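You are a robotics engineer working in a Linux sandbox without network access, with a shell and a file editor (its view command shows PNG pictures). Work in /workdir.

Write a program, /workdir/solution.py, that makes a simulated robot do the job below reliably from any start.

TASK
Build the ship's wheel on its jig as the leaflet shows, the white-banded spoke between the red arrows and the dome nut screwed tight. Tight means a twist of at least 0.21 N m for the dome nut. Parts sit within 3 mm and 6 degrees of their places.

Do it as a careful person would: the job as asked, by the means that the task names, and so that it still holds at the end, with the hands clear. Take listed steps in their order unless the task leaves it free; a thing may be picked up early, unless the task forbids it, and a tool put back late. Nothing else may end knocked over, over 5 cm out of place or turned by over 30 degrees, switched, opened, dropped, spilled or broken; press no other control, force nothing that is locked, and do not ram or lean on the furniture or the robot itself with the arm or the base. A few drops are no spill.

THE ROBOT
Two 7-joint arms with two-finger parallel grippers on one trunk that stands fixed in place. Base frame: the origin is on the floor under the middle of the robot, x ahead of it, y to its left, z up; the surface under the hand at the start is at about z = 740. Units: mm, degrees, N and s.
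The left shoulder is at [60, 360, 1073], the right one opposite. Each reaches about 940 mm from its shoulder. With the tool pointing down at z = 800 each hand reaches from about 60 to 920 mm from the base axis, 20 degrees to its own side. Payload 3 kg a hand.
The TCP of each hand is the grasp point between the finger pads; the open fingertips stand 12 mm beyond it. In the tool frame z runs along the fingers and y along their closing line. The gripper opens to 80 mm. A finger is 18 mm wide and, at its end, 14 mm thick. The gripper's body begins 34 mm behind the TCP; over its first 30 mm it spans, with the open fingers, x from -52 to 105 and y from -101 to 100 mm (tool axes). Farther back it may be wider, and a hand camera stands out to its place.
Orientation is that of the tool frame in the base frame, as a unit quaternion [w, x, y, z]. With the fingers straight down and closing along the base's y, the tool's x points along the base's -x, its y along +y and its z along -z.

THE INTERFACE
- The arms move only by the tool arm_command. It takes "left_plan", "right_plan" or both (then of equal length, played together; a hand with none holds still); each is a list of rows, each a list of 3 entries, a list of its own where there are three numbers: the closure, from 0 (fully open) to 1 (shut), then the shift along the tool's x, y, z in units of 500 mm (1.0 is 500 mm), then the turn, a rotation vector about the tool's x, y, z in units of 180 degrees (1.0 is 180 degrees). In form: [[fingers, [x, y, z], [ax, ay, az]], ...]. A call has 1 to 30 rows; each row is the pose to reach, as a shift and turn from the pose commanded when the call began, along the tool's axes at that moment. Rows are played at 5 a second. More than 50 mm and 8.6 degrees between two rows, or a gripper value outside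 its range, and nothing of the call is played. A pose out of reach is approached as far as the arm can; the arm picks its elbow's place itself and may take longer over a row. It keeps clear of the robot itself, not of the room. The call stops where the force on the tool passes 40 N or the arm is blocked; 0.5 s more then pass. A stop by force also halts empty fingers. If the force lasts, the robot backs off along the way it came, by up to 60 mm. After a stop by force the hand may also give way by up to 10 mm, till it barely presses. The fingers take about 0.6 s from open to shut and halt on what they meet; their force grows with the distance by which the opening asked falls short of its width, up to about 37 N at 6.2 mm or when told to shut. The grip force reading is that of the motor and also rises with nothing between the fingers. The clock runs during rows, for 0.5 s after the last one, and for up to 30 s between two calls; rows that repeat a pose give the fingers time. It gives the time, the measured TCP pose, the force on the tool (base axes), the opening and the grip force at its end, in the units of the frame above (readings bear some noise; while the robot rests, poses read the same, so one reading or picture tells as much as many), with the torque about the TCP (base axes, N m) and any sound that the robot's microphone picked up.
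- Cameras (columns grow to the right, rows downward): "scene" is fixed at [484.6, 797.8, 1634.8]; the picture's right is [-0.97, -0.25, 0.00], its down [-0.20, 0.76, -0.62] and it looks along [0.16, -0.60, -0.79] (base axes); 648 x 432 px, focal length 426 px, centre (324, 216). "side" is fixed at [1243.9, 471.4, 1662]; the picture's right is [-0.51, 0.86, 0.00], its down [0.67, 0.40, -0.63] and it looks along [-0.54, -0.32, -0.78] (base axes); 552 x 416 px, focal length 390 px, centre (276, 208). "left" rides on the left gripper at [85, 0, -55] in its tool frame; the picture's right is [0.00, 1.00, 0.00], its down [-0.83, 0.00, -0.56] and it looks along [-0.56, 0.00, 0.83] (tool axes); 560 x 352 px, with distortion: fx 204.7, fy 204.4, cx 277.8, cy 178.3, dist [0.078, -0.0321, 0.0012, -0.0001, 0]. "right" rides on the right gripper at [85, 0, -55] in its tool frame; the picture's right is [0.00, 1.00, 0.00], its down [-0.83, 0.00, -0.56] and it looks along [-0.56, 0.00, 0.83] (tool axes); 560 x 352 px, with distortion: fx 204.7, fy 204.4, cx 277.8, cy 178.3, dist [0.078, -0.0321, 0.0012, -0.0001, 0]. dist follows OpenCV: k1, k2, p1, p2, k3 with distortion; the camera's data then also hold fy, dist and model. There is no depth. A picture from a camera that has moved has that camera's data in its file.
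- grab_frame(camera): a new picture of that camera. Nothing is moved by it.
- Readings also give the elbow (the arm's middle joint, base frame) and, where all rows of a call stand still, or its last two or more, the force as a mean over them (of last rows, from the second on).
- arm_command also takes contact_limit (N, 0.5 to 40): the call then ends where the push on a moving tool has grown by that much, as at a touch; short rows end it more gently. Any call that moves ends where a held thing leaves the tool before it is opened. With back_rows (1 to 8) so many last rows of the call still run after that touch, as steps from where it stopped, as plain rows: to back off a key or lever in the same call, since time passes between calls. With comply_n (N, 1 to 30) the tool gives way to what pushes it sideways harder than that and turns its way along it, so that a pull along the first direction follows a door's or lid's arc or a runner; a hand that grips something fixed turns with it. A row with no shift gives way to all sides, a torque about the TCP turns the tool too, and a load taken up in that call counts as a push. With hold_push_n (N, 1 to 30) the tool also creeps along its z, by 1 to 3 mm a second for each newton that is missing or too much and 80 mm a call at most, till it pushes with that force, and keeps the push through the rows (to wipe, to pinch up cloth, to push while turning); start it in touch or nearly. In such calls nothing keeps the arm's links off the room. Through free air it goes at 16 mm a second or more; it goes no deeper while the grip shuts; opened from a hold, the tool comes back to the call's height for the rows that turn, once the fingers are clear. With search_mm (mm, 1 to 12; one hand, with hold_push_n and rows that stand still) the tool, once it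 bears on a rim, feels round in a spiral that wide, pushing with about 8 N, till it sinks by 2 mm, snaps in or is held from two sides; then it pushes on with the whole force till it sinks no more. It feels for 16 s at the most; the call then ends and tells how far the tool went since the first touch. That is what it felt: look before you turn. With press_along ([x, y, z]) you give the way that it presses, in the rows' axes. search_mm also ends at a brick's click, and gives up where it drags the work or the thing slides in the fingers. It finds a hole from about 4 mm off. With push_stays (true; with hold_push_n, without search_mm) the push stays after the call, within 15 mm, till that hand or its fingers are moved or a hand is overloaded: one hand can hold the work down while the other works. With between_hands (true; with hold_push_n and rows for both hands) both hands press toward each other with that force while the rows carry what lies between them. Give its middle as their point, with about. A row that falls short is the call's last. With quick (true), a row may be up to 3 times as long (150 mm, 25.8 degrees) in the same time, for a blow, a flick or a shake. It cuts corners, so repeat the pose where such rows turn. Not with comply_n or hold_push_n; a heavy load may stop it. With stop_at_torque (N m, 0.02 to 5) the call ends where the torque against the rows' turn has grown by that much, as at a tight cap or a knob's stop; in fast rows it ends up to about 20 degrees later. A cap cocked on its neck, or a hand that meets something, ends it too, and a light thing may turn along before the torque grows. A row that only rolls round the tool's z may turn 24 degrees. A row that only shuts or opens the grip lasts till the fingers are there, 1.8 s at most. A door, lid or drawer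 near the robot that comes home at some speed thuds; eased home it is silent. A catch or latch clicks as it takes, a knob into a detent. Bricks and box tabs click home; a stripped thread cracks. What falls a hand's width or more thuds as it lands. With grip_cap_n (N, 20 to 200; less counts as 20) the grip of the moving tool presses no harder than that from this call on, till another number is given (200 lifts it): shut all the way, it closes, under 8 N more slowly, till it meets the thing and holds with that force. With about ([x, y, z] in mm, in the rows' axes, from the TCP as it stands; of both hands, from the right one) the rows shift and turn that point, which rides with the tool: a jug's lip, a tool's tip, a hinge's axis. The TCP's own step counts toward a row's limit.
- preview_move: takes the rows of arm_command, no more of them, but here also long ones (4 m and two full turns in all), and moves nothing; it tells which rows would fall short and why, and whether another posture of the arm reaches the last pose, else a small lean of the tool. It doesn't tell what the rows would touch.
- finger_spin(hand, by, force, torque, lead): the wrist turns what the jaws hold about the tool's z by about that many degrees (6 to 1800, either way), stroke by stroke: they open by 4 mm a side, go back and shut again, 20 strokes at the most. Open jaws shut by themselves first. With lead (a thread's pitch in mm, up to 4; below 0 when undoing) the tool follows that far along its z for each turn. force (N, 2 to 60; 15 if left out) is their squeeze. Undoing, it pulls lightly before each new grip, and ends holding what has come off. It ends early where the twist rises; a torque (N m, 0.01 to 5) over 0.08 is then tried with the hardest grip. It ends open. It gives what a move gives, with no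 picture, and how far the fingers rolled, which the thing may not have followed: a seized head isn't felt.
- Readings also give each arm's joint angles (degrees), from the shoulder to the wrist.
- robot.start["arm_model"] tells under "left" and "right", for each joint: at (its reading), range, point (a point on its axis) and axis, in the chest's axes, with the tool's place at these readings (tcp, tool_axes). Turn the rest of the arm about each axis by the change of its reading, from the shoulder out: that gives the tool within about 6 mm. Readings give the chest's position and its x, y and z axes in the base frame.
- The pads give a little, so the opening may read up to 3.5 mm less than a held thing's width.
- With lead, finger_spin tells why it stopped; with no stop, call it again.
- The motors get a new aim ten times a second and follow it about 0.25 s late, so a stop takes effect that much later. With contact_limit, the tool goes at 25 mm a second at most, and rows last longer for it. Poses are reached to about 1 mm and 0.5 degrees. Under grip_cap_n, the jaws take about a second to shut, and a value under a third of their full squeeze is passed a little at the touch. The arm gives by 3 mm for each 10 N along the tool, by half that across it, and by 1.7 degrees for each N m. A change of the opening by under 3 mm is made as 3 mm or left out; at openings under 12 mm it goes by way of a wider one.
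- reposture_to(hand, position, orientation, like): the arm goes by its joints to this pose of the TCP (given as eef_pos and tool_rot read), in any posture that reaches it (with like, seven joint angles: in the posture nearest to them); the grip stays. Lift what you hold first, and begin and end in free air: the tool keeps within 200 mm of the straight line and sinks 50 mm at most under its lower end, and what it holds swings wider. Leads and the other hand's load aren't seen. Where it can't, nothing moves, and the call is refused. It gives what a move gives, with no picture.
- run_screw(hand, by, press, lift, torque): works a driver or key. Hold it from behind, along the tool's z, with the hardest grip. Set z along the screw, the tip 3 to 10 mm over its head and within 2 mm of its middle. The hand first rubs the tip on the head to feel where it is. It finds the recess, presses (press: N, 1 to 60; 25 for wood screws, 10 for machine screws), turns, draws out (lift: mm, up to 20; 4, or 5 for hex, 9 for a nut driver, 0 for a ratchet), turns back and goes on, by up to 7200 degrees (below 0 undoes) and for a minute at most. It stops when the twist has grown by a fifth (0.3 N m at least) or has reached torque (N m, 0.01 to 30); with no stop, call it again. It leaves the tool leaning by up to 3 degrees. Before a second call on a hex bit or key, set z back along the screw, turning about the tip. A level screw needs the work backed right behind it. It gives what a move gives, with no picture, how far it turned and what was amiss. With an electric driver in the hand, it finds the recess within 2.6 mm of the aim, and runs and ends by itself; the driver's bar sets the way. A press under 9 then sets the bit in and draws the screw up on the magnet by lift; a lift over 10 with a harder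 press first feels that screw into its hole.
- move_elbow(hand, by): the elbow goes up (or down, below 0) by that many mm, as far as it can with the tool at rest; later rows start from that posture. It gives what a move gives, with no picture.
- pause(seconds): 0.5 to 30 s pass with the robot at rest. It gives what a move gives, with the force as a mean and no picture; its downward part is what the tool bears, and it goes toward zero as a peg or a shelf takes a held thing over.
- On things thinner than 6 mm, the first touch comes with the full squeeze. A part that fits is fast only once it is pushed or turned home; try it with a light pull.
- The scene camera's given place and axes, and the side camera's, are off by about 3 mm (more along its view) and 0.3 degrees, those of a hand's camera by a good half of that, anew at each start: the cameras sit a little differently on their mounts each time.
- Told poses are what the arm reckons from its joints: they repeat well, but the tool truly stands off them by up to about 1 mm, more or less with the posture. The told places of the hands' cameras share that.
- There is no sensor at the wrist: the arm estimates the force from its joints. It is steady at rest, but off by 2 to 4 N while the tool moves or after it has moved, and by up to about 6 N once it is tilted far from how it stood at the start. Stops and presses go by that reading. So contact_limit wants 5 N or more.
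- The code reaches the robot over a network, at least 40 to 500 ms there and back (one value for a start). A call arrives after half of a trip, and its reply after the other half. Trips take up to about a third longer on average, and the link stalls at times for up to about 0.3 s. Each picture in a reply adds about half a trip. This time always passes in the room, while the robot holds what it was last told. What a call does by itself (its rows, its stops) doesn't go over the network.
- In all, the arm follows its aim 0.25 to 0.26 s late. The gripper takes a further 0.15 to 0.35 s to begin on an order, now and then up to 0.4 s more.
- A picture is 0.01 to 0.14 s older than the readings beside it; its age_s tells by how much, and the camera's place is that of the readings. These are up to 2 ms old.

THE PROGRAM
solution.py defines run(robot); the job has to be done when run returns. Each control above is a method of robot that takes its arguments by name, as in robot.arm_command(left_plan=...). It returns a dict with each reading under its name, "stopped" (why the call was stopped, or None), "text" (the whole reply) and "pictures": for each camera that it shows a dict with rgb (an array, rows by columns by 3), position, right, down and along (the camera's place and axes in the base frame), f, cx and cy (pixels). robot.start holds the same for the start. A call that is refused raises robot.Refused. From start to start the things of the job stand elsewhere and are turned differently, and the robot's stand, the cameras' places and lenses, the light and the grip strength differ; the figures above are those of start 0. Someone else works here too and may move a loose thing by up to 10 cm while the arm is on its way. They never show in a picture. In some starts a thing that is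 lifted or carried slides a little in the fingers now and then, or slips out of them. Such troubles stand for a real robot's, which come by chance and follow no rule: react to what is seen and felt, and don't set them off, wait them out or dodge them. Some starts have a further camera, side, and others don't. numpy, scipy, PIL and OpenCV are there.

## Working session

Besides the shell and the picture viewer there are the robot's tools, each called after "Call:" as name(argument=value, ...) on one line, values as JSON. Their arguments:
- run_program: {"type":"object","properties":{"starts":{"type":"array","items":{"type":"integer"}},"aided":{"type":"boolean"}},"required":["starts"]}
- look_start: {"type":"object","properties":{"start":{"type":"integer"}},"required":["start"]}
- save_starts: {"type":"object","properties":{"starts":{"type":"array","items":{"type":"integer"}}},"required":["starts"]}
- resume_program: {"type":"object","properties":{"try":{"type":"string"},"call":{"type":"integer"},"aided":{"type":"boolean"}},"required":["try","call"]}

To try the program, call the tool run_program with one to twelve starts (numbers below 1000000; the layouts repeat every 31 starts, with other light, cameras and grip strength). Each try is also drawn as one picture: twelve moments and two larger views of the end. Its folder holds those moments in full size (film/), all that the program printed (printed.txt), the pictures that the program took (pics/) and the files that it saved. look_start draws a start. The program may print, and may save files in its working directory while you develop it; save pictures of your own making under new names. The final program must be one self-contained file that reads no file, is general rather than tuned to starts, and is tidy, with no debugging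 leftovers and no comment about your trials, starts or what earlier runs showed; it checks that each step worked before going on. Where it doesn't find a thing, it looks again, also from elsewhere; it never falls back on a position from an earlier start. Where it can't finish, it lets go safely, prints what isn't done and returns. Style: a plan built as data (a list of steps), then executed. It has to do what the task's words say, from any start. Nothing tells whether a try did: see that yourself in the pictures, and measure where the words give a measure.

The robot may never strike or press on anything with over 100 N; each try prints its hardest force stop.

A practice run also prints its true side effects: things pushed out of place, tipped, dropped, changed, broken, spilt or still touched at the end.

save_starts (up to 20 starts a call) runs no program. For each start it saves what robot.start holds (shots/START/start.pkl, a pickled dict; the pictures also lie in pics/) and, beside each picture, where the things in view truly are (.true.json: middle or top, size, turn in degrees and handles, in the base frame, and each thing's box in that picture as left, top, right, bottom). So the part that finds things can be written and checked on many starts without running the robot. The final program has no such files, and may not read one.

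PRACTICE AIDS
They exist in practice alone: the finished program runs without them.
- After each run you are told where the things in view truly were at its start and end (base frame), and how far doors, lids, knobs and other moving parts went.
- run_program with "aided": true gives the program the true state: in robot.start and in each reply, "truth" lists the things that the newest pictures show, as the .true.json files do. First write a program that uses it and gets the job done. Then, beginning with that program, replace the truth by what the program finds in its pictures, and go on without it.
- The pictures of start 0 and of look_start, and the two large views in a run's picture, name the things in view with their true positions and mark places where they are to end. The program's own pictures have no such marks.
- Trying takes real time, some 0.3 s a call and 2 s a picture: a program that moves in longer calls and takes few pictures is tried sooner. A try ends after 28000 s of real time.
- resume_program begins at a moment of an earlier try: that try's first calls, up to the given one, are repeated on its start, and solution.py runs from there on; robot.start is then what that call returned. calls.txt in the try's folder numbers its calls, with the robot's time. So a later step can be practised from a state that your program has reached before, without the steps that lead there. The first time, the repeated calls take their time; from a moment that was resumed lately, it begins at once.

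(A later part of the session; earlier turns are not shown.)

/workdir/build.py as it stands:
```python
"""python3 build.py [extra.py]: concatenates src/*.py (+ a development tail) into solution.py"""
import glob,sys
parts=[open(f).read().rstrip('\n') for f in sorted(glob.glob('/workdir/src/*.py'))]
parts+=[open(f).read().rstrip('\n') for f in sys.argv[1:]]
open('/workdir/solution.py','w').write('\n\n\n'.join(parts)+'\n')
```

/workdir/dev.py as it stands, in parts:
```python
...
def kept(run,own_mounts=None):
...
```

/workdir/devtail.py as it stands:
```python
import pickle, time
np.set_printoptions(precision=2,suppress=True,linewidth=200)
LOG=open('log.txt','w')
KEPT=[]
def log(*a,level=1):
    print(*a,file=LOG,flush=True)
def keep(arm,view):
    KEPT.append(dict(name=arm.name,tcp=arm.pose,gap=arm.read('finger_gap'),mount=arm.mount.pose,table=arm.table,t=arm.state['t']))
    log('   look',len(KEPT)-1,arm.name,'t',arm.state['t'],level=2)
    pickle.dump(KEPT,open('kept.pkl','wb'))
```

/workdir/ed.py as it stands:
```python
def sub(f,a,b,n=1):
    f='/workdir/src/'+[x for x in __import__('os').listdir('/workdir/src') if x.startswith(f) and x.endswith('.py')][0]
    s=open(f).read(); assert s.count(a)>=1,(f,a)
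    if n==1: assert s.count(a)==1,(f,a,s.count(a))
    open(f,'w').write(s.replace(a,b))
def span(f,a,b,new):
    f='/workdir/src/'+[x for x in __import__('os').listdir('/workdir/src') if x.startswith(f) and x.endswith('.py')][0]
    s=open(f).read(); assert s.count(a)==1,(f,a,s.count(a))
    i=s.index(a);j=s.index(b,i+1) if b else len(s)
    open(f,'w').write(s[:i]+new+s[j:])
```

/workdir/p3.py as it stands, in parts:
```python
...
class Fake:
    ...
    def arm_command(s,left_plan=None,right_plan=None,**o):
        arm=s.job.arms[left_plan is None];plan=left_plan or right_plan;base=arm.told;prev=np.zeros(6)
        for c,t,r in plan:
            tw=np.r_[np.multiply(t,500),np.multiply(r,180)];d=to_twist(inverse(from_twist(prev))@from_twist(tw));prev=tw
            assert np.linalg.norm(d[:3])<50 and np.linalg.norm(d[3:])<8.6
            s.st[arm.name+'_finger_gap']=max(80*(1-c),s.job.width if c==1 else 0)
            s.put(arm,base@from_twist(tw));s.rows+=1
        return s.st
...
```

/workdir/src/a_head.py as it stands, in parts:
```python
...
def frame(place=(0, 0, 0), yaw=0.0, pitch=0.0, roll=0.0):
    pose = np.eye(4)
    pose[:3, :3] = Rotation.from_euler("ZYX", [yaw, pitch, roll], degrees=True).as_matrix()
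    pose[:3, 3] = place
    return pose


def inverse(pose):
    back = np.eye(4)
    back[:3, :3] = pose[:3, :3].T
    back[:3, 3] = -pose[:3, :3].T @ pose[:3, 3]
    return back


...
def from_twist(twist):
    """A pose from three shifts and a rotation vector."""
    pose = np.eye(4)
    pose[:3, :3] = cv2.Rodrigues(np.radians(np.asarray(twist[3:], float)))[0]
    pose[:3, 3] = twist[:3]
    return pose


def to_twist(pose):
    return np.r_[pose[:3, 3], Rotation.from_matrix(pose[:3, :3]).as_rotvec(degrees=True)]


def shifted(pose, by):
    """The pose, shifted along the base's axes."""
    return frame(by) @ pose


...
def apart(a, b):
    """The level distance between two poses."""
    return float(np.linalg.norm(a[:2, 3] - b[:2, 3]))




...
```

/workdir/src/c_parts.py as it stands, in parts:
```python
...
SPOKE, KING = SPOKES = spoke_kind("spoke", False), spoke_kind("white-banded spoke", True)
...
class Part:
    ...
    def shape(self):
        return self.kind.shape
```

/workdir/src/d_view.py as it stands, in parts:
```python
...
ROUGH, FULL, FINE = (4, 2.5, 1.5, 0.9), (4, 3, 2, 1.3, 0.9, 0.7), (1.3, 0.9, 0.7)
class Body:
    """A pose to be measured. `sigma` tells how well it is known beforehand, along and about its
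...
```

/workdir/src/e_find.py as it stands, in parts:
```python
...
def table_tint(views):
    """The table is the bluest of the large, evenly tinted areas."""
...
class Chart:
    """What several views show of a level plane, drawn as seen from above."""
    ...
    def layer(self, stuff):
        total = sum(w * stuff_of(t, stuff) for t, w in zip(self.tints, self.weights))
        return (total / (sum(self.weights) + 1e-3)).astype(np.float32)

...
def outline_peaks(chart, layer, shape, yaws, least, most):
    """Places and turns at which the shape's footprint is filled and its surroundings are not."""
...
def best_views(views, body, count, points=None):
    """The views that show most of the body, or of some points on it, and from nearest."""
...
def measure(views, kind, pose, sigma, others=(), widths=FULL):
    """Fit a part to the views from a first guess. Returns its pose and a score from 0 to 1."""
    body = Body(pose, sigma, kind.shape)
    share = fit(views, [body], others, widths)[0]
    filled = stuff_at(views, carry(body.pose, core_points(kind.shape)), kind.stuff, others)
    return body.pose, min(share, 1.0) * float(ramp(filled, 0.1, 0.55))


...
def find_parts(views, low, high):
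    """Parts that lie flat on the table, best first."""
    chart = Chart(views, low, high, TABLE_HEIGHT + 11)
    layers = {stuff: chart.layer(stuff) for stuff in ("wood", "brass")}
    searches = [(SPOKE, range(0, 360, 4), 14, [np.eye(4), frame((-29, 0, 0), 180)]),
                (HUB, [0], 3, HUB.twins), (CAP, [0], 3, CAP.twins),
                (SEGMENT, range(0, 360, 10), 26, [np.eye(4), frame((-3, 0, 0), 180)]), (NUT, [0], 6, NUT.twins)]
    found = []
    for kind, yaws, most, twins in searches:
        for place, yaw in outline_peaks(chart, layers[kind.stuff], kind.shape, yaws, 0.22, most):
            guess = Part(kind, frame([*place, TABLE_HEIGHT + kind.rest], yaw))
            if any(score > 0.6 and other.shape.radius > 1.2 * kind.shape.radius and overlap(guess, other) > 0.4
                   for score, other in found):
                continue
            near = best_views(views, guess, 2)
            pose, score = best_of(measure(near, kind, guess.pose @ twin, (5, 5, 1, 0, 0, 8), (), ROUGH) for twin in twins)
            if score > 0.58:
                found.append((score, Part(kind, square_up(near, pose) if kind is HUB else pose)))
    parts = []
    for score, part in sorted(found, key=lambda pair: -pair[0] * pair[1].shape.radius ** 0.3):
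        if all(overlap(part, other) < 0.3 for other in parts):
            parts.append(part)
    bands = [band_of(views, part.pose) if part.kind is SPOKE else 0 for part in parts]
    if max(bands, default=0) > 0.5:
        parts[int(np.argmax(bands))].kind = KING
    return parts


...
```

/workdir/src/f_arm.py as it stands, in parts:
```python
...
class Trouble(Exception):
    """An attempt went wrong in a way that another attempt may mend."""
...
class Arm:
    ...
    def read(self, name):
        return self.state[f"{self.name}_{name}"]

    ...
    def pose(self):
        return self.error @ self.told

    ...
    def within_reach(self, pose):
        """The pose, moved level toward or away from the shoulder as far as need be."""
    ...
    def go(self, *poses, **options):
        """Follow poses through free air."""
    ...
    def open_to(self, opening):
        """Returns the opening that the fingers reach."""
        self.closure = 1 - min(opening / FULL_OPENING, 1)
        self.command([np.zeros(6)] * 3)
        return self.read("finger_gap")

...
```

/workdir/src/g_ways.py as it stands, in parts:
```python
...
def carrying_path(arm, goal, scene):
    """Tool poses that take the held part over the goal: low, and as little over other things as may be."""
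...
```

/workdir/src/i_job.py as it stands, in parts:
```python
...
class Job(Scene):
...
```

View /workdir/runs/022_start15/film.png

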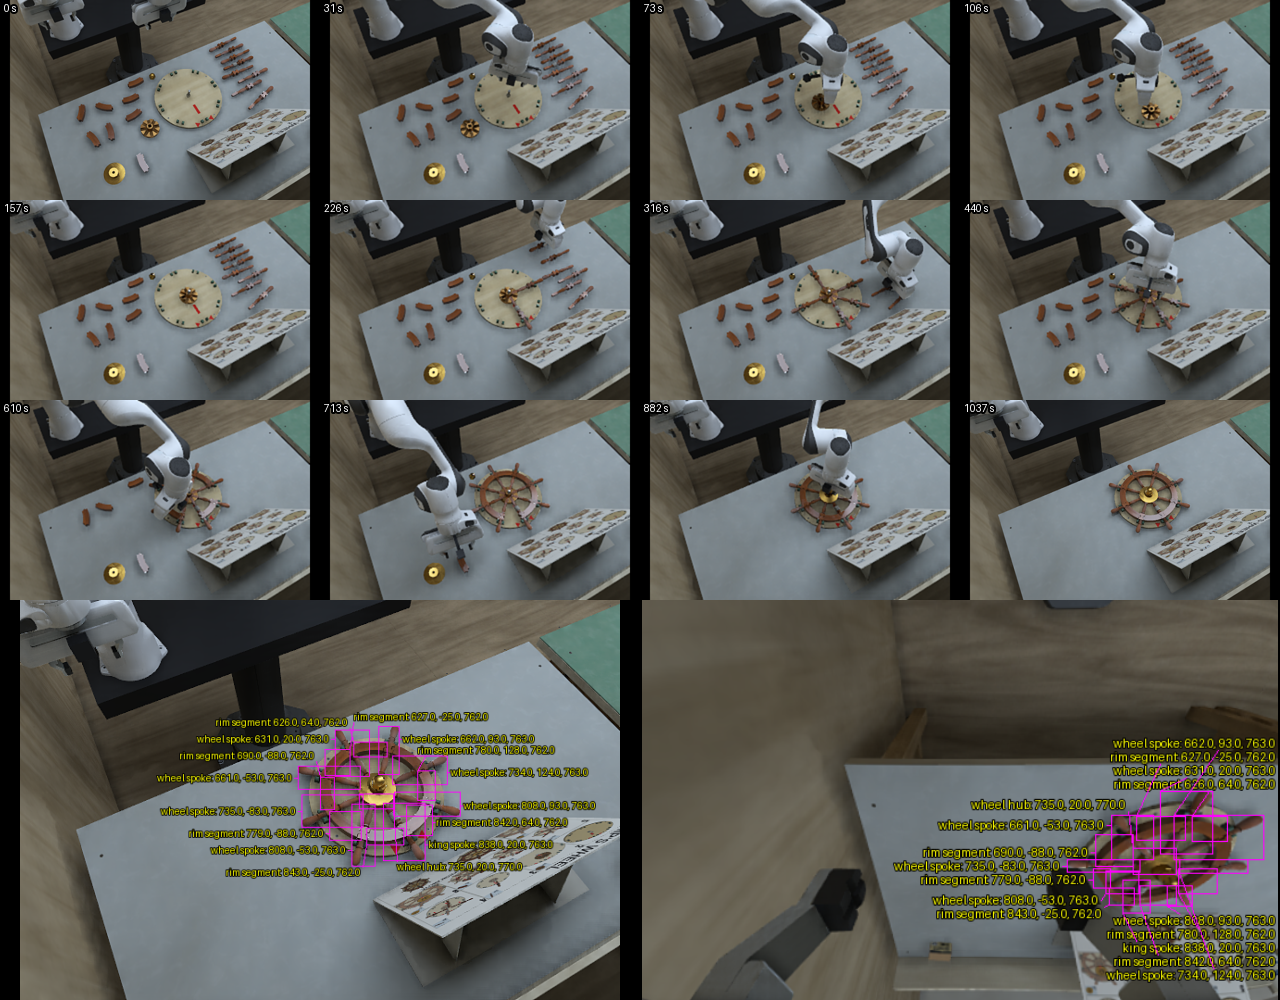

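```bash
cd /workdir && sed -n '/STEP seat the cap/,/STEP start/p' runs/022_start25/log.txt | grep -v -E "cmd|swing" | cut -c1-200; sed -n '/STEP seat the segment at 22.5/,/STEP seat the segment at 112/p' runs/022_start22/log.txt | grep -v -E "cmd|swing|recheck|lie|rough" | cut -c1-200;  grep -n -E "^stock" runs/022_start25/log.txt | cut -c1-600
```

```text
STEP seat the cap
 way right 0 final [ 629.25 -304.27] lean 0 [120.  24. -54.] [106.  35. -48.]
   look 89 right t 692.1
 inspect [ 0.35 -0.17 -0.54  0.    0.   -0.07] 0.9
 way right 0 final [ 629.6  -304.44] lean 0 [120.  24. -54.] [106.  35. -48.]
 down None [ 0.42 -0.59 -0.04 -0.04 -0.16 -0.04] [0.4, -0.1, -0.6] 43.8
 gap 37.8 22.9
 path 18 [791, 791, 791, 806, 806, 836]
 brought [ 33.  35.  10. 106.  -9.  39. -42.] 37.8
   look 90 right t 703.7
  sight 0.87 [-0.29 -0.52 -0.18 -0.1  -0.02 -0.01]
  held [-0.26  0.25  0.42 -0.39  0.28  1.  ] 0.9 [] 
  lower STOP [ 0.05 -0.24  6.13  0.22 -0.01  0.  ] [1.6, -1.1, -2.2]
  feel ['the right tool went since the first touch: [-0.8, -1.0, -0.8]', 'stopped in row 2 (right hand): it sank and bears again, or is held from two sides; the commanded pose is now the measured one'
  FELT 5.0
  BLOCKED
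   look 91 right t 719.4
  sight 0.86 [-0.16 -0.32 -0.01 -0.05 -0.01 -0.03]
  held [-0.12 -0.46 -3.62 -0.43  0.16  1.66] 0.87 [] slid
  lower  [-0.13  0.01  1.41 -0.09 -0.02  0.  ] [0.6, -1.1, 3.6]
   look 92 right t 733.5
  sight 0.84 [-0.24 -0.56 -0.35 -0.18  0.03  0.01]
 confirm [ 0.05 -0.07  0.58  0.22 -0.2   0.  ] 0.93
 nominal [ 0.05 -0.07 -0.  ]
STEP start the dome nut
STEP seat the segment at 22.5 degrees
 way right 43 ('relay', array([ 660., -240.]), 0, array([  -0.,   -0.,    5., -127.,  127.,    0.]), 25.7) [ 799.66 -303.94] lean 0 [ 73.  47. -44.] [ 111.   28. -127.]
   look 61 right t 552.0
 inspect [ 1.09  0.79 -1.01  0.    0.    0.65] 0.91
 way right 43 ('relay', array([ 660., -240.]), 0, array([  -0.,   -0.,    5., -127.,  127.,    0.]), 25.7) [ 801.   -304.07] lean 0 [ 72.  48. -45.] [ 111.   28. -128.]
 down None [ 0.01  0.12 -0.31 -0.15  0.06 -0.11] [1.1, -0.6, 0.4] 32.4
 gap 25.9 45.2
 path 16 [786, 786, 786, 786, 786, 786]
  lower  [-0.2   0.08  0.   -0.11 -0.04  0.01] [1.6, -1.2, 1.2]
STEP seat the segment at 22.5 degrees
   look 62 right t 580.5
  sight 0.82 [ 0.16 -0.39 -0.47  0.05  0.04 -0.02]
   look 63 right t 584.5
  sight 0.84 [0.82 1.16 0.75 0.16 0.07 0.09]
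   look 64 right t 588.6
  sight 0.82 [-0.81 -0.02  0.15 -0.1   0.04 -0.13]
 search segment [ 659.81 -240.1 ] [ 660.33 -239.06  750.      0.      0.     49.04] 0.87
 way left 39 final [ 660.33 -239.05] lean 31 [  60.   16. -174.] [ 59.  35. 114.]
   look 65 left t 602.5
 inspect [-1.34 -0.79 -1.    0.    0.    0.11] 0.9
 way left 39 final [ 660.05 -240.58] lean 31 [  60.   17. -174.] [ 59.  35. 114.]
 down None [ 0.2   0.05  0.03 -0.08 -0.01 -0.06] [0.1, -1.5, 0.9] 32.4
 gap 25.9 45.2
 path 57 [789, 789, 789, 789, 802, 802, 802, 803, 803, 803, 803, 803, 803, 834, 834, 834, 822, 803, 803]
   look 66 left t 623.4
  sight 0.84 [-0.62  0.    0.37 -0.02  0.07  0.19]
  held [ 0.23  1.71 -2.54  3.73  0.74 -0.41] 0.74 [np.float64(0.72), np.float64(0.61), np.float64(0.54), np.float64(0.74), np.float64(0.65)] slid
   refresh white-banded spoke [-0.3   0.03  0.1 ] 0.8
  lower STOP [ 0.17  0.35 14.14 -0.05 -0.13  0.04] [0.3, 0.9, -0.4]
  BLOCKED
   look 67 left t 629.5
  sight 0.85 [-0.62  0.14  0.38  0.03  0.06  0.19]
  held [ 0.62 -1.46  4.22 -5.56 -1.06 -0.07] 0.78 [np.float64(0.78), np.float64(0.63), np.float64(0.78), np.float64(0.69), np.float64(0.78)] slid
   refresh white-banded spoke [ 0.15 -0.45  0.11] 0.77
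  lower  [-0.19 -0.26  1.4  -0.46  0.05  0.04] [0.8, 1.6, 1.8]
   look 68 left t 642.1
  sight 0.87 [-0.68 -0.18  0.59 -0.    0.09  0.21]
 confirm [ 0.09 -1.78  1.04  1.72 -0.13 -1.13] 0.87
   refresh segment [-0.02  0.28  0.12] 0.85
   refresh white-banded spoke [ 0.21  0.09 -0.04] 0.8
   refresh spoke [-0.3  -0.37  0.36] 0.79
 nominal [ 0.08 -1.5  -1.01]
STEP seat the segment at 112.5 degrees
39:stock [('spo', 450, 371), ('spo', 536, 379), ('whi', 492, 418), ('spo', 650, 386), ('spo', 348, 318), ('spo', 585, 416), ('spo', 395, 470), ('cap', 629, -305), ('seg', 618, -412), ('seg', 356, -266), ('hub', 591, -202), ('seg', 699, -184), ('seg', 484, -202), ('seg', 810, -268), ('seg', 489, -330), ('seg', 391, -188), ('seg', 544, -312), ('dom', 355, -102)] missing {'spoke': 1}
341:stock [('spo', 732, 451), ('seg', 545, -312), ('cap', 631, -305), ('seg', 356, -266), ('seg', 618, -412), ('seg', 391, -188), ('seg', 484, -202), ('seg', 698, -184), ('seg', 489, -330), ('seg', 809, -268), ('dom', 355, -102)] missing {}
```

```bash
cd /workdir && cat > d14.py <<'E'
from dev import *
K=kept(sys.argv[1]);V=[K[i] for i in range(16)]
for v in V:
    own=[u for u in V if u.k['name']==v.k['name']]
    v.mount=Body(own[-1].k['mount']);v.table=table_tint(own[-7:])
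mid=np.array(eval(sys.argv[2]))
chart=Chart(V,mid+(-290,-660),mid+(340,620),751)
lay=chart.layer('wood')
Image.fromarray((np.dstack([lay,lay,np.maximum(lay,~chart.seen*.4)])*255).astype(np.uint8)[::-1,::-1]).resize((lay.shape[1]*2,lay.shape[0]*2)).save('v/a.png')
for place,yaw in outline_peaks(chart,lay,SPOKE.shape,range(0,360,4),0.22,14):
    g=Part(SPOKE,frame([*place,751],yaw));near=best_views(V,g,2)
    r=[measure(near,SPOKE,g.pose@t,(5,5,1,0,0,8),(),ROUGH) for t in (np.eye(4),frame((-29,0,0),180))]
    print(place,yaw,[v.name for v in near],[(to_twist(p)[[0,1,5]].round(),round(s,2)) for p,s in r])
E
python3 d14.py 022_start25 535,70
```

```text
[451. 370.] 272.0 ['6 019_left.png', '5 016_left.png'] [(array([450., 371., -89.]), np.float64(0.93)), (array([450., 402.,  92.]), np.float64(0.51))]
[395. 470.] 88.0 ['6 019_left.png', '5 016_left.png'] [(array([395., 470.,  89.]), np.float64(0.89)), (array([394., 440., -91.]), np.float64(0.46))]
[537. 378.] 268.0 ['7 021_left.png', '5 016_left.png'] [(array([536., 379., -93.]), np.float64(0.92)), (array([537., 409.,  86.]), np.float64(0.43))]
[585. 414.] 88.0 ['7 021_left.png', '5 016_left.png'] [(array([585., 416.,  88.]), np.float64(0.89)), (array([584., 385., -92.]), np.float64(0.42))]
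[349. 318.] 268.0 ['6 019_left.png', '5 016_left.png'] [(array([348., 318., -94.]), np.float64(0.9)), (array([350., 350.,  85.]), np.float64(0.43))]
[651. 386.] 272.0 ['7 021_left.png', '5 016_left.png'] [(array([650., 386., -86.]), np.float64(0.9)), (array([649., 417.,  94.]), np.float64(0.48))]
[393. 440.] 268.0 ['6 019_left.png', '5 016_left.png'] [(array([394., 440., -91.]), np.float64(0.46)), (array([395., 470.,  89.]), np.float64(0.89))]
[585. 386.] 268.0 ['7 021_left.png', '5 016_left.png'] [(array([584., 385., -92.]), np.float64(0.42)), (array([585., 416.,  88.]), np.float64(0.89))]
[449. 398.] 92.0 ['6 019_left.png', '5 016_left.png'] [(array([450., 401.,  92.]), np.float64(0.51)), (array([450., 371., -89.]), np.float64(0.93))]
[537. 408.] 88.0 ['7 021_left.png', '5 016_left.png'] [(array([537., 410.,  86.]), np.float64(0.43)), (array([536., 379., -93.]), np.float64(0.91))]
[491. 416.] 92.0 ['5 016_left.png', '6 019_left.png'] [(array([492., 418.,  90.]), np.float64(0.91)), (array([491., 383., -89.]), np.float64(0.5))]
[351. 346.] 84.0 ['6 019_left.png', '5 016_left.png'] [(array([350., 349.,  85.]), np.float64(0.43)), (array([348., 318., -94.]), np.float64(0.9))]
[649. 416.] 92.0 ['7 021_left.png', '5 016_left.png'] [(array([649., 417.,  94.]), np.float64(0.47)), (array([650., 386., -86.]), np.float64(0.91))]
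[493. 386.] 272.0 ['5 016_left.png', '6 019_left.png'] [(array([491., 383., -90.]), np.float64(0.51)), (array([492., 418.,  90.]), np.float64(0.91))]
```

View /workdir/v/a.png

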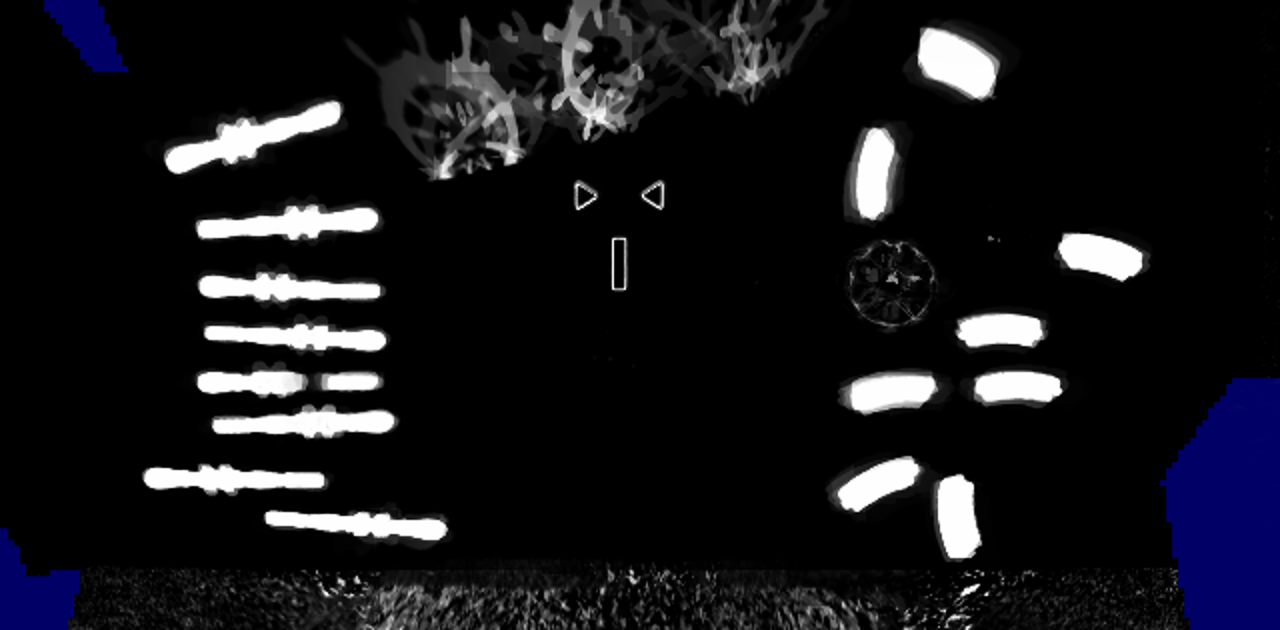

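```bash
cd /workdir && python3 - <<'E'
from ed import *
sub('e','(SPOKE, range(0, 360, 4), 14,','(SPOKE, range(0, 360, 4), 22,')
E
sed -n 1,200p p3.py; cat > t_drop.py <<'E'
import random,os
DROP_P={'hub':.7,'spoke':.35,'white-banded spoke':.35,'segment':.35,'cap':.9,'dome nut':.9}
_bring=Job.bring
_dropped=Counter()
def bring(self,arm,goal):
    rng=random.Random(time.time())
    path=carrying_path(arm,goal,self)
    key=(len(self.seated))
    over=[k for k,p in enumerate(path) if apart(p@arm.held,self.jig.pose)<175]
    if apart(goal,self.jig.pose)<150 and not _dropped[key] and over and rng.random()<DROP_P[arm.part.kind.name]:
        _dropped[key]+=1
        k=rng.choice(over+over[-1:])
        log("FORCED",arm.part.kind.name,k,len(path))
        gap=arm.read("finger_gap")
        poses=path[:k+1]
        if len(poses)>4: arm.go(*poses[:-3]);poses=poses[-3:]
        else: arm.go(poses[0])
        # open while moving
        rows=[arm.aim]
        for pose in poses+path[k+1:k+2]:
            start,twist=rows[-1],to_twist(inverse(arm.error@rows[-1])@pose)
            n=math.ceil(max(np.linalg.norm(twist[:3])/45,np.linalg.norm(twist[3:])/8,.1))
            rows+=[start@from_twist(twist*(i+1)/n) for i in range(n)]
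        rows=rows[1:]+rows[-1:]*2
        plan=[]
        for i,r in enumerate(rows):
            t=to_twist(inverse(arm.aim)@r)
            plan.append([1.0 if i<len(rows)-6 else 1-(gap+14)/80,(t[:3]/500).tolist(),(t[3:]/180).tolist()])
        arm.state=self.robot.arm_command(**{f"{arm.name}_plan":plan});arm.aim=arm.told
        arm.open_to(gap+25)
        arm.go(arm.within_reach(shifted(arm.pose,(0,0,25))))
        arm.held=inverse(arm.pose)@shifted(arm.pose,(0,0,-25))@arm.held
        raise Trouble("forced drop")
    _dropped[key]+=0 if apart(goal,self.jig.pose)>150 else 1
    _bring(self,arm,goal)
Job.bring=bring
E
python3 build.py devtail.py t_drop.py && python3 -c "import solution"
```

```text
exec(open('dev.py').read())
L={**pickle.load(open('lay0.pkl','rb')),**pickle.load(open('lay1.pkl','rb'))}
def layout(s):
    J,F=L[s];J=frame([round((J[0,3]-35)/50)*50+35,round((J[1,3]-20)/50)*50+20,752])
    P=[]
    for t in truth(s):
        if any(np.linalg.norm(np.array(t['centre'][:2])-q.c)<5 for q in P): continue
        k=KING if 'king' in t['name'] else SPOKE if 'spoke' in t['name'] else SEGMENT if 'segment' in t['name'] else HUB
        p=frame([*t['centre'][:2],740+k.rest],t['yaw'])
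        if k in SPOKES:p=p@frame((15.0,0,0))
        P.append(Part(k,p));P[-1].c=np.array(t['centre'][:2])
    for name,p,sc in F:
        k={'segment':SEGMENT,'cap':CAP,'nut':NUT}.get(name)
        if k and all(np.linalg.norm(p[:2,3]-q.c)>45 for q in P) and sum(q.kind is k for q in P)<(8 if k is SEGMENT else 1) and p[0,3]<J[0,3]+330 and p[1,3]<J[1,3]+150:
            P.append(Part(k,p));P[-1].c=p[:2,3]
    V=[mk(f) for f in glob.glob(f'/workdir/shots/{s}/pics/000_s*.png')]
    V=[v for v in V if (v.pose[:3,3]-J[:3,3]-(230,0,0))@(-.866,0,.5)>150]
    return J,P,(find_leaflet(V,Body(J,shape=JIG)) if V else None)
class Fake:
    class Refused(Exception): pass
    def __init__(s,k):
        s.start=pickle.load(open(f'shots/{k}/start.pkl','rb'));s.st=dict(s.start);s.worst=(99,'');s.rows=0;s.j7=[0,0]
    def put(s,arm,pose,check=True):
        n=arm.name;s.st=dict(s.st)
        s.st[n+'_eef_pos']=pose[:3,3].tolist();s.st[n+'_tool_rot']=np.roll(Rotation.from_matrix(pose[:3,:3]).as_quat(),1).tolist()
        j=arm.posture(pose)
        if check:
            j[6]=s.st[n+'_joint angles'][6]+wrap(j[6]-s.st[n+'_joint angles'][6]);s.j7=[min(s.j7[0],j[6]),max(s.j7[1],j[6])]
            if j[3]<37 or j[3]>170: print('   REACH',s.job.cur,j.round())
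        s.st[n+'_joint angles']=j.tolist();s.st['stopped']=None
        J=s.job
        if J.jig and check:
            pts=carry(pose,gripper_points(s.st[n+'_finger_gap']))
            th=[t for t in J.things() if t is not J.target]
            c=clearance(pts,th)
            if arm.part and s.carrying: c=min(c,clearance(carry(pose@arm.held,arm.part.shape.points[::3]),th))
            if c<s.worst[0]: s.worst=(round(c,1),str(J.cur),s.carrying)
    def arm_command(s,left_plan=None,right_plan=None,**o):
        arm=s.job.arms[left_plan is None];plan=left_plan or right_plan;base=arm.told;prev=np.zeros(6)
        for c,t,r in plan:
            tw=np.r_[np.multiply(t,500),np.multiply(r,180)];d=to_twist(inverse(from_twist(prev))@from_twist(tw));prev=tw
            assert np.linalg.norm(d[:3])<50 and np.linalg.norm(d[3:])<8.6
            s.st[arm.name+'_finger_gap']=max(80*(1-c),s.job.width if c==1 else 0)
            s.put(arm,base@from_twist(tw));s.rows+=1
        return s.st
    def reposture_to(s,hand,position,orientation,like):
        p=frame(position);p[:3,:3]=Rotation.from_quat(np.roll(orientation,-1)).as_matrix();s.put(s.job.arms[hand=='right'],p,False);return s.st
Arm.look=lambda s:None
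class FJ(Job):
    cur=None;target=None;width=0
    def attempt(s,step): s.cur=step;super().attempt(step)
    def inspect(s,part,way): s.use(way.arm);way.arm.travel(way.arm.within_reach(lifted(part.pose@way.grip.pose,LOOK_HEIGHT)))
    def pick(s,part,way):
        s.target=part;s.width=way.grip.width
        if not way.final or way.cost>45: s.notes.append(f"{str(s.cur)[9:-8]}/{part.kind.name[:3]}:{'' if way.final else 'RELAY'}{way.cost:.0f}")
        super().pick(part,way)
    def bring(s,arm,goal):
        t=time.time();path=carrying_path(arm,goal,s);s.tp=max(s.tp,time.time()-t)
        arm.go(path[0]);s.robot.carrying=True;arm.go(*path[1:]);s.robot.carrying=False
    def measure_held(s,arm,near): arm.part.pose=arm.pose@arm.held
    def confirm(s,step,part,arm): s.accept(step,part)
    def screw(s,arm,nut): s.tight=True
    def recheck(s,v): pass
    def survey_again(s): raise SystemExit
    def find_lost(s):
        for p in s.lost:
            s.views_round(p.pose[:2,3]);p.pose=frame((*p.pose[:2,3],740+p.kind.rest),yaw_of(levelled(p.pose)));s.loose.append(p)
        s.lost=[]
def setup(k):
    R=Fake(k);j=FJ(R);R.job=j;R.carrying=False;j.notes=[];j.tp=0
    J,j.loose,j.leaflet=layout(k);j.jig=Body(J,shape=JIG)
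    for a in j.arms:a.leaflet=j.leaflet
    j.area=cv2.convexHull(np.float32([t.pose[:2,3] for t in j.things()]))
    return R,j
if __name__=='__main__':
  for k in (range(int(sys.argv[1]),31,2) if len(sys.argv)==2 else map(int,sys.argv[2:])):
    R,j=setup(k);t=time.time()
    try: j.build();j.finish()
    except SystemExit: pass
    print(k,j.jig.pose[:2,3],'leaflet' if j.leaflet else 'NOLEAF','undone',len(j.undone()),'worst',R.worst,'J7',np.round(R.j7),'rows',R.rows,'%.0fs path %.1f'%(time.time()-t,j.tp),j.notes,flush=True)
```

Call:
run_program(starts=[2,13,19])

```text
start 2: the program ran to its end; ended at 1927 s after 843 calls; force stops 0; side effects: none; picture: runs/023_start2/film.png
truly, at the start (base frame, mm): wheel hub middle [757.0, -158.0, 758.0], turned 10.0 degrees; wheel spoke middle [681.0, 399.0, 751.0], turned 85.0 degrees; rim segment middle [459.0, -160.0, 750.0], turned -9.0 degrees; wheel spoke middle [543.0, 386.0, 751.0], turned -90.0 degrees; rim segment middle [441.0, -267.0, 750.0], turned -11.0 degrees; king spoke middle [587.0, 396.0, 751.0], turned 90.0 degrees; rim segment middle [529.0, -159.0, 750.0], turned 2.0 degrees; wheel spoke middle [857.0, 340.0, 751.0], turned 125.0 degrees; rim segment middle [504.0, -316.0, 750.0], turned 11.0 degrees; wheel spoke middle [446.0, 287.0, 751.0], turned -84.0 degrees; rim segment middle [588.0, -171.0, 750.0], turned -2.0 degrees; wheel spoke middle [634.0, 386.0, 751.0], turned -90.0 degrees; rim segment middle [589.0, -343.0, 750.0], turned 5.0 degrees; wheel spoke middle [741.0, 377.0, 751.0], turned -88.0 degrees; rim segment middle [656.0, -204.0, 750.0], turned 20.0 degrees; wheel spoke middle [498.0, 414.0, 751.0], turned 90.0 degrees
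truly, at the end (base frame, mm): wheel hub middle [635.0, 70.0, 770.0], turned 0.0 degrees; wheel spoke middle [708.0, 143.0, 763.0], turned 45.0 degrees; rim segment middle [679.0, -37.0, 762.0], turned -67.0 degrees; wheel spoke middle [562.0, -2.0, 763.0], turned -135.0 degrees; rim segment middle [742.0, 26.0, 762.0], turned -22.0 degrees; king spoke middle [737.0, 71.0, 763.0], turned 0.0 degrees; rim segment middle [680.0, 178.0, 762.0], turned 68.0 degrees; wheel spoke middle [563.0, 143.0, 763.0], turned 135.0 degrees; rim segment middle [591.0, 178.0, 762.0], turned 113.0 degrees; wheel spoke middle [635.0, -33.0, 763.0], turned -90.0 degrees; rim segment middle [743.0, 115.0, 762.0], turned 22.0 degrees; wheel spoke middle [532.0, 70.0, 763.0], turned 180.0 degrees; rim segment middle [527.0, 116.0, 762.0], turned 158.0 degrees; wheel spoke middle [708.0, -2.0, 763.0], turned -45.0 degrees; rim segment middle [590.0, -37.0, 762.0], turned -113.0 degrees; wheel spoke middle [635.0, 174.0, 763.0], turned 90.0 degrees
seat the hub: forced drop
seat the hub: the hub slipped out of the fingers
seat the spoke at 180 degrees: forced drop
seat the spoke at 45 degrees: the spoke slipped out of the fingers
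seat the spoke at 315 degrees: forced drop
seat the segment at 112.5 degrees: the segment slipped out of the fingers
seat the segment at 202.5 degrees: forced drop
seat the segment at 292.5 degrees: the segment slipped out of the fingers
seat the segment at 292.5 degrees: the segment slipped out of the fingers
seat the segment at 67.5 degrees: forced drop
seat the segment at 157.5 degrees: forced drop
seat the segment at 247.5 degrees: forced drop
seat the segment at 337.5 degrees: forced drop
seat the cap: forced drop
start the dome nut: forced drop
start the dome nut: the fingers did not get hold of the dome nut
start the dome nut: the fingers did not get hold of the dome nut
start the dome nut: there is no way to take the dome nut

start 13: the program ran to its end; ended at 1274 s after 550 calls; force stops 0; side effects: none; picture: runs/023_start13/film.png
truly, at the start (base frame, mm): wheel hub middle [631.0, -91.0, 758.0], turned -5.0 degrees; wheel spoke middle [529.0, 488.0, 751.0], turned 91.0 degrees; rim segment middle [320.0, -152.0, 750.0], turned 4.0 degrees; wheel spoke middle [387.0, 411.0, 751.0], turned -89.0 degrees; rim segment middle [414.0, -392.0, 750.0], turned 139.0 degrees; king spoke middle [437.0, 508.0, 751.0], turned 93.0 degrees; rim segment middle [384.0, -123.0, 750.0], turned -13.0 degrees; wheel spoke middle [641.0, 353.0, 751.0], turned 88.0 degrees; rim segment middle [538.0, -299.0, 750.0], turned -27.0 degrees; wheel spoke middle [284.0, 481.0, 751.0], turned -91.0 degrees; rim segment middle [574.0, -191.0, 750.0], turned 103.0 degrees; wheel spoke middle [487.0, 461.0, 751.0], turned -91.0 degrees; rim segment middle [413.0, -246.0, 750.0], turned -6.0 degrees; wheel spoke middle [589.0, 367.0, 751.0], turned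 -86.0 degrees; rim segment middle [482.0, -109.0, 750.0], turned -1.0 degrees; wheel spoke middle [336.0, 504.0, 751.0], turned 82.0 degrees
truly, at the end (base frame, mm): wheel hub middle [485.0, 120.0, 770.0], turned 0.0 degrees; wheel spoke middle [558.0, 192.0, 763.0], turned 45.0 degrees; rim segment middle [529.0, 228.0, 762.0], turned 67.0 degrees; wheel spoke middle [381.0, 119.0, 763.0], turned -180.0 degrees; rim segment middle [377.0, 74.0, 762.0], turned -157.0 degrees; king spoke middle [588.0, 119.0, 763.0], turned 0.0 degrees; rim segment middle [530.0, 11.0, 762.0], turned -68.0 degrees; wheel spoke middle [485.0, 224.0, 763.0], turned 90.0 degrees; rim segment middle [593.0, 74.0, 762.0], turned -23.0 degrees; wheel spoke middle [412.0, 193.0, 763.0], turned 135.0 degrees; rim segment middle [376.0, 164.0, 762.0], turned 158.0 degrees; wheel spoke middle [412.0, 46.0, 763.0], turned -135.0 degrees; rim segment middle [593.0, 164.0, 762.0], turned 23.0 degrees; wheel spoke middle [485.0, 16.0, 763.0], turned -90.0 degrees; rim segment middle [440.0, 228.0, 762.0], turned 113.0 degrees; wheel spoke middle [558.0, 46.0, 763.0], turned -45.0 degrees
seat the hub: forced drop
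seat the white-banded spoke at 0 degrees: forced drop
seat the segment at 202.5 degrees: forced drop
seat the cap: forced drop
seat the cap: there is no way to take the cap
seat the cap: there is no way to take the cap
seat the cap: there is no way to take the cap
seat the cap: there is no way to take the cap
seat the cap: there is no way to take the cap
seat the cap: there is no way to take the cap
seat the cap: there is no way to take the cap
seat the cap: there is no way to take the cap
seat the cap: there is no way to take the cap
seat the cap: there is no way to take the cap
seat the cap: there is no way to take the cap
not done: seat the cap
not done: start the dome nut
not done: tighten the dome nut
not done: check the wheel

start 19: the program ran to its end; ended at 1276 s after 601 calls; force stops 0; side effects: none; picture: runs/023_start19/film.png
truly, at the start (base frame, mm): wheel hub middle [610.0, -167.0, 758.0], turned -14.0 degrees; wheel spoke middle [531.0, 342.0, 751.0], turned 93.0 degrees; rim segment middle [316.0, -227.0, 750.0], turned 4.0 degrees; wheel spoke middle [396.0, 331.0, 751.0], turned -93.0 degrees; rim segment middle [350.0, -347.0, 750.0], turned -134.0 degrees; king spoke middle [439.0, 364.0, 751.0], turned 90.0 degrees; rim segment middle [371.0, -249.0, 750.0], turned -6.0 degrees; wheel spoke middle [616.0, 319.0, 751.0], turned 91.0 degrees; rim segment middle [432.0, -498.0, 750.0], turned 31.0 degrees; wheel spoke middle [302.0, 282.0, 751.0], turned -85.0 degrees; rim segment middle [432.0, -214.0, 750.0], turned -11.0 degrees; wheel spoke middle [481.0, 350.0, 751.0], turned -88.0 degrees; rim segment middle [441.0, -336.0, 750.0], turned 3.0 degrees; wheel spoke middle [576.0, 346.0, 751.0], turned -90.0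 degrees; rim segment middle [507.0, -217.0, 750.0], turned 21.0 degrees; wheel spoke middle [348.0, 364.0, 751.0], turned 90.0 degrees
truly, at the end (base frame, mm): wheel hub middle [485.0, 20.0, 770.0], turned 0.0 degrees; wheel spoke middle [484.0, 123.0, 763.0], turned 90.0 degrees; rim segment middle [529.0, -88.0, 762.0], turned -68.0 degrees; wheel spoke middle [558.0, 93.0, 763.0], turned 45.0 degrees; rim segment middle [440.0, -87.0, 762.0], turned -112.0 degrees; king spoke middle [589.0, 20.0, 763.0], turned 0.0 degrees; rim segment middle [593.0, 65.0, 762.0], turned 22.0 degrees; wheel spoke middle [557.0, -53.0, 763.0], turned -45.0 degrees; rim segment middle [377.0, 64.0, 762.0], turned 158.0 degrees; wheel spoke middle [485.0, -82.0, 763.0], turned -90.0 degrees; rim segment middle [593.0, -25.0, 762.0], turned -23.0 degrees; wheel spoke middle [382.0, 20.0, 763.0], turned -180.0 degrees; rim segment middle [377.0, -25.0, 762.0], turned -157.0 degrees; wheel spoke middle [412.0, 93.0, 763.0], turned 135.0 degrees; rim segment middle [529.0, 127.0, 762.0], turned 68.0 degrees; wheel spoke middle [412.0, -53.0, 763.0], turned -135.0 degrees
seat the hub: forced drop
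seat the spoke at 180 degrees: forced drop
seat the spoke at 45 degrees: forced drop
seat the segment at 67.5 degrees: forced drop
seat the segment at 157.5 degrees: the segment slipped out of the fingers
seat the segment at 247.5 degrees: the fingers did not get hold of the segment
seat the segment at 247.5 degrees: forced drop
seat the segment at 337.5 degrees: forced drop
start the dome nut: forced drop
```

```bash
cd /workdir && cat > R <<'E'
#!/usr/bin/env python3
import sys,glob,re
for r in sys.argv[1:]:
  for d in sorted(glob.glob(f'/workdir/runs/{r}*')):
    out=[];same=None
    for l in open(d+'/log.txt'):
        l=re.sub(r' +',' ',l.strip());n=[float(x) for x in re.findall(r'-?\d+\.?\d*',l)];t=None
        if l.startswith('STEP'):
            t=re.sub(r'STEP (seat|start) the |white-banded | degrees|STEP | the wheel| the dome nut','',l).replace('spoke at ','s').replace('segment at ','g').replace('dome ','')
            if t==same: t='+'
            else: same=t;t='|'+t
        elif l.startswith('TROUBLE'):
            t=None if 'forced' in l else re.sub(r'TROUBLE (the )?','!',l)[:46]
            if t and 'slipped' in t: t='!SLIP'
        elif l.startswith('DROPPED'): t='drop(r%d,z%d)'%((n[6]**2+n[7]**2)**.5,n[8])
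        elif l.startswith('search'):
            if 'None' in l: t='?none'
            else:
                import numpy as np
                from scipy.spatial.transform import Rotation as Ro
                R=Ro.from_rotvec(n[5:8],degrees=True).as_matrix()
                t='?%s(%d,%d,%d t%d %.2f)'%(l.split()[1][:3],*n[2:5],np.degrees(np.arccos(np.clip(R[2,2],-1,1))),n[8])
        elif l.startswith('way') and 'relay' in l:
            t='relay%s%d'%(l.split()[1][0],n[0])
            if out and out[-1].startswith('relay'): out.pop()
        elif l.startswith('BLOCKED'): t='B'
        elif l.startswith('FELT'): t='F%.1f'%n[0]
        elif l.endswith('slid'): t='slid'
        elif l.startswith(('MOVED','END','lag')): t=l[:70]
        elif l.startswith('stock') and 'missing {}' not in l: t=l[l.index('missing'):]
        if t: out.append(t)
    s=' '.join(out)
    s=re.sub(r'(\|[\w.]+ )(?=\|)','',s)
    print('==',d.split('/')[-1],s[:2600])
E
./R 023
```

```text
== 023_start13 |hub + drop(r93,z26) ?hub(588,-27,754 t19 0.85) |s0 + drop(r134,z37) ?whi(476,293,751 t0 0.86) relayl17 + ?whi(640,-59,751 t0 0.89) |s270 relayr1 + ?seg(659,-59,750 t0 0.92) |g202.5 + drop(r120,z43) ?seg(397,-14,766 t36 0.88) relayr29 + ?seg(497,-138,750 t0 0.93) |g247.5 B |cap + drop(r23,z63) ?cap(506,34,774 t176 0.95) !there is no way to take the cap + ?cap(506,34,774 t175 0.95) !there is no way to take the cap + ?cap(506,34,774 t175 0.95) !there is no way to take the cap + ?cap(506,34,774 t175 0.95) !there is no way to take the cap + ?cap(506,34,774 t175 0.95) !there is no way to take the cap + ?cap(506,34,774 t175 0.95) !there is no way to take the cap + ?cap(506,34,774 t175 0.95) !there is no way to take the cap + ?cap(506,34,774 t175 0.95) !there is no way to take the cap + ?cap(506,34,774 t175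 0.96) !there is no way to take the cap + ?cap(506,34,774 t175 0.95) !there is no way to take the cap + ?cap(506,34,774 t175 0.95) !there is no way to take the cap END ['seat the cap', 'start the dome nut', 'tighten the dome nut', 'ch
== 023_start19 |hub + drop(r89,z26) ?hub(574,-119,756 t23 0.85) |s180 + drop(r162,z37) ?spo(385,199,751 t0 0.91) |s270 B |s45 + drop(r132,z43) ?spo(431,250,751 t0 0.91) |g112.5 slid B |g67.5 lag [-0.4 0.71 2.8 -0. -0. -0. ] + drop(r110,z46) ?seg(570,-112,767 t29 0.88) relayl18 + ?seg(681,159,750 t0 0.90) |g157.5 !SLIP + drop(r391,z28) ?seg(464,-414,750 t0 0.80) |g247.5 !fingers did not get hold of the segment + ?seg(399,-341,750 t0 0.85) + drop(r119,z43) ?seg(385,-156,750 t0 0.91) |g337.5 + drop(r136,z43) ?seg(572,-162,750 t0 0.95) |nut + drop(r119,z32) ?dom(366,-133,740 t0 0.82) F0.7 |check END []
== 023_start2 |hub + drop(r0,z60) ?hub(673,-5,752 t0 0.89) !SLIP + drop(r14,z63) ?hub(658,20,752 t0 0.90) |s180 + drop(r119,z52) ?spo(514,114,763 t0 0.89) |s45 !SLIP + drop(r206,z39) ?spo(690,315,752 t2 0.91) |s315 + drop(r118,z53) ?spo(735,27,766 t16 0.86) relayl29 + ?spo(761,259,751 t0 0.91) |g112.5 !SLIP + drop(r345,z28) ?seg(576,-306,750 t0 0.92) |g202.5 + drop(r154,z43) ?seg(546,-89,750 t0 0.92) |g292.5 !SLIP + drop(r250,z28) ?seg(557,-162,750 t0 0.89) !SLIP + drop(r119,z43) ?seg(684,-57,762 t0 0.89) |g67.5 + drop(r95,z43) ?seg(759,34,762 t0 0.89) relayl21 + ?seg(699,322,750 t0 0.88) |g157.5 + drop(r139,z43) ?seg(469,-6,756 t11 0.91) |g247.5 + drop(r140,z42) ?seg(631,-140,750 t0 0.89) |g337.5 relayr25 + ?seg(540,-139,750 t0 0.91) + drop(r119,z43) ?seg(732,-63,768 t32 0.88) relayl27 + ?seg(458,-77,750 t0 0.92) |cap + drop(r72,z64) ?cap(692,-86,756 t23 0.87) |nut + drop(r88,z33) ?dom(471,-6,753 t87 0.82) relayr48 !fingers did not get hold of the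 dome nut + ?dom(492,-16,753 t90 0.82) relayr55 !fingers did not get hold of the dome nut + ?dom(499,-30,760 t123 0.82) relayr94 !there is no way to take the dome nut + ?dom(499,-30,761 t123 0.86) relayr95 + ?dom(502,-119,740 t0 0.88) F1.1 |check END []
```

```bash
cd /workdir && sed -n '/FORCED cap/,$p' runs/023_start13/log.txt | grep look | head -3; sed -n '/FORCED dome/,$p' runs/023_start2/log.txt | grep -E "look|way|down|gap|TROUBLE|search" | cut -c1-220 | head -40
```

```text
   look 97 left t 1043.7
   look 98 left t 1048.3
   look 99 left t 1053.0
TROUBLE forced drop
   look 147 left t 1516.9
   look 148 left t 1521.2
   look 149 left t 1525.5
 search dome nut [549.37  47.81] [ 471.75   -6.52  753.43 -104.97   34.66  109.65] 0.82
 way right 48 ('relay', array([ 500., -120.]), 6, array([ -9.,   0.,  26.,   0., 135.,   0.]), 24.4) [471.76  -6.52] lean 43 [126.  24. -77.] [ 117.   52. -130.]
   look 150 right t 1542.3
 way right 48 ('relay', array([ 500., -120.]), 6, array([ -9.,   0.,  26.,   0., 135.,   0.]), 24.4) [471.77  -6.41] lean 43 [127.  22. -76.] [ 118.   50. -129.]
 down None [ 0.02  0.18  0.28 -0.11 -0.06  0.08] [0.2, -0.9, -0.5] 31.5
TROUBLE the fingers did not get hold of the dome nut
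   look 151 right t 1561.3
   look 152 right t 1565.6
   look 153 right t 1569.9
 search dome nut [471.77  -6.41] [ 492.32  -16.14  753.81 -113.48   23.68  113.01] 0.82
 way right 55 ('relay', array([460., -80.]), 6, array([-11.,   0.,  23., 156.,   0.,  90.]), 24.4) [492.32 -16.13] lean 30 [132.   8.  86.] [128.  37.  63.]
   look 154 right t 1584.5
 way right 55 ('relay', array([ 480., -120.]), 6, array([-11.,   0.,  23., 156.,   0.,  90.]), 24.4) [492.11 -16.89] lean 30 [132.   8.  85.] [107.  70.  44.]
 down None [-0.03 -0.24  0.2   0.18 -0.02 -0.12] [0.5, -1.8, -1.5] 31.0
TROUBLE the fingers did not get hold of the dome nut
   look 155 right t 1601.7
   look 156 right t 1606.0
   look 157 right t 1610.3
 search dome nut [492.11 -16.89] [ 499.19  -30.84  760.62 -128.19   48.39   62.38] 0.82
 way right 94 ('relay', array([ 500., -120.]), 36, array([ -8.,   0.,   7., 127.,   0., 127.]), 32) [499.2  -30.83] lean 35 [129.  13. 110.] [128.  32.  57.]
   look 158 right t 1622.6
TROUBLE there is no way to take the dome nut
   look 159 right t 1628.2
   look 160 right t 1632.5
   look 161 right t 1636.8
 search dome nut [498.85 -31.11] [499.26 -30.94 761.03 -99.04 121.97  84.03] 0.86
 way right 92 ('relay', array([ 500., -120.]), 36, array([ -4.,   7.,   7.,  91., -52.,  91.]), 32) [499.27 -30.93] lean 35 [129.  15. 110.] [128.  33.  57.]
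   look 162 right t 1649.0
 way right 95 ('relay', array([ 500., -120.]), 36, array([ -4.,   7.,   7.,  91., -52.,  91.]), 32) [499.14 -30.84] lean 35 [129.  13. 110.] [128.  32.  57.]
 down None [-0.44  0.33 -0.3  -0.07  0.08 -0.19] [0.5, 0.5, -0.3] 38.9
 gap 31.5 29.0
   look 163 right t 1674.9
   look 164 right t 1679.1
   look 165 right t 1683.4
 search dome nut [ 500.27 -119.81] [ 502.77 -119.11  740.      0.      0.     -3.22] 0.88
 way right 0 final [ 502.76 -119.09] lean 0 [134.  16. -58.] [ 84.  47. -53.]
```

```bash
cd /workdir && python3 - <<'E'
exec(open('dev.py').read())
W=Image.new('RGB',(1680,704))
for k,(r,i) in enumerate([('023_start13',97),('023_start13',98),('023_start13',99),('023_start2',150),('023_start2',154),('023_start2',162)]):
    v=kept(r)[i];im=Image.fromarray(np.clip(v.rgb*1.2,0,255).astype(np.uint8))
    if k>2: im=im.crop((140,90,420,266)).resize((560,352),Image.BICUBIC)
    W.paste(im,(560*(k%3),352*(k//3)))
W.save('v/a.png')
E
```

```text
(no output)
```

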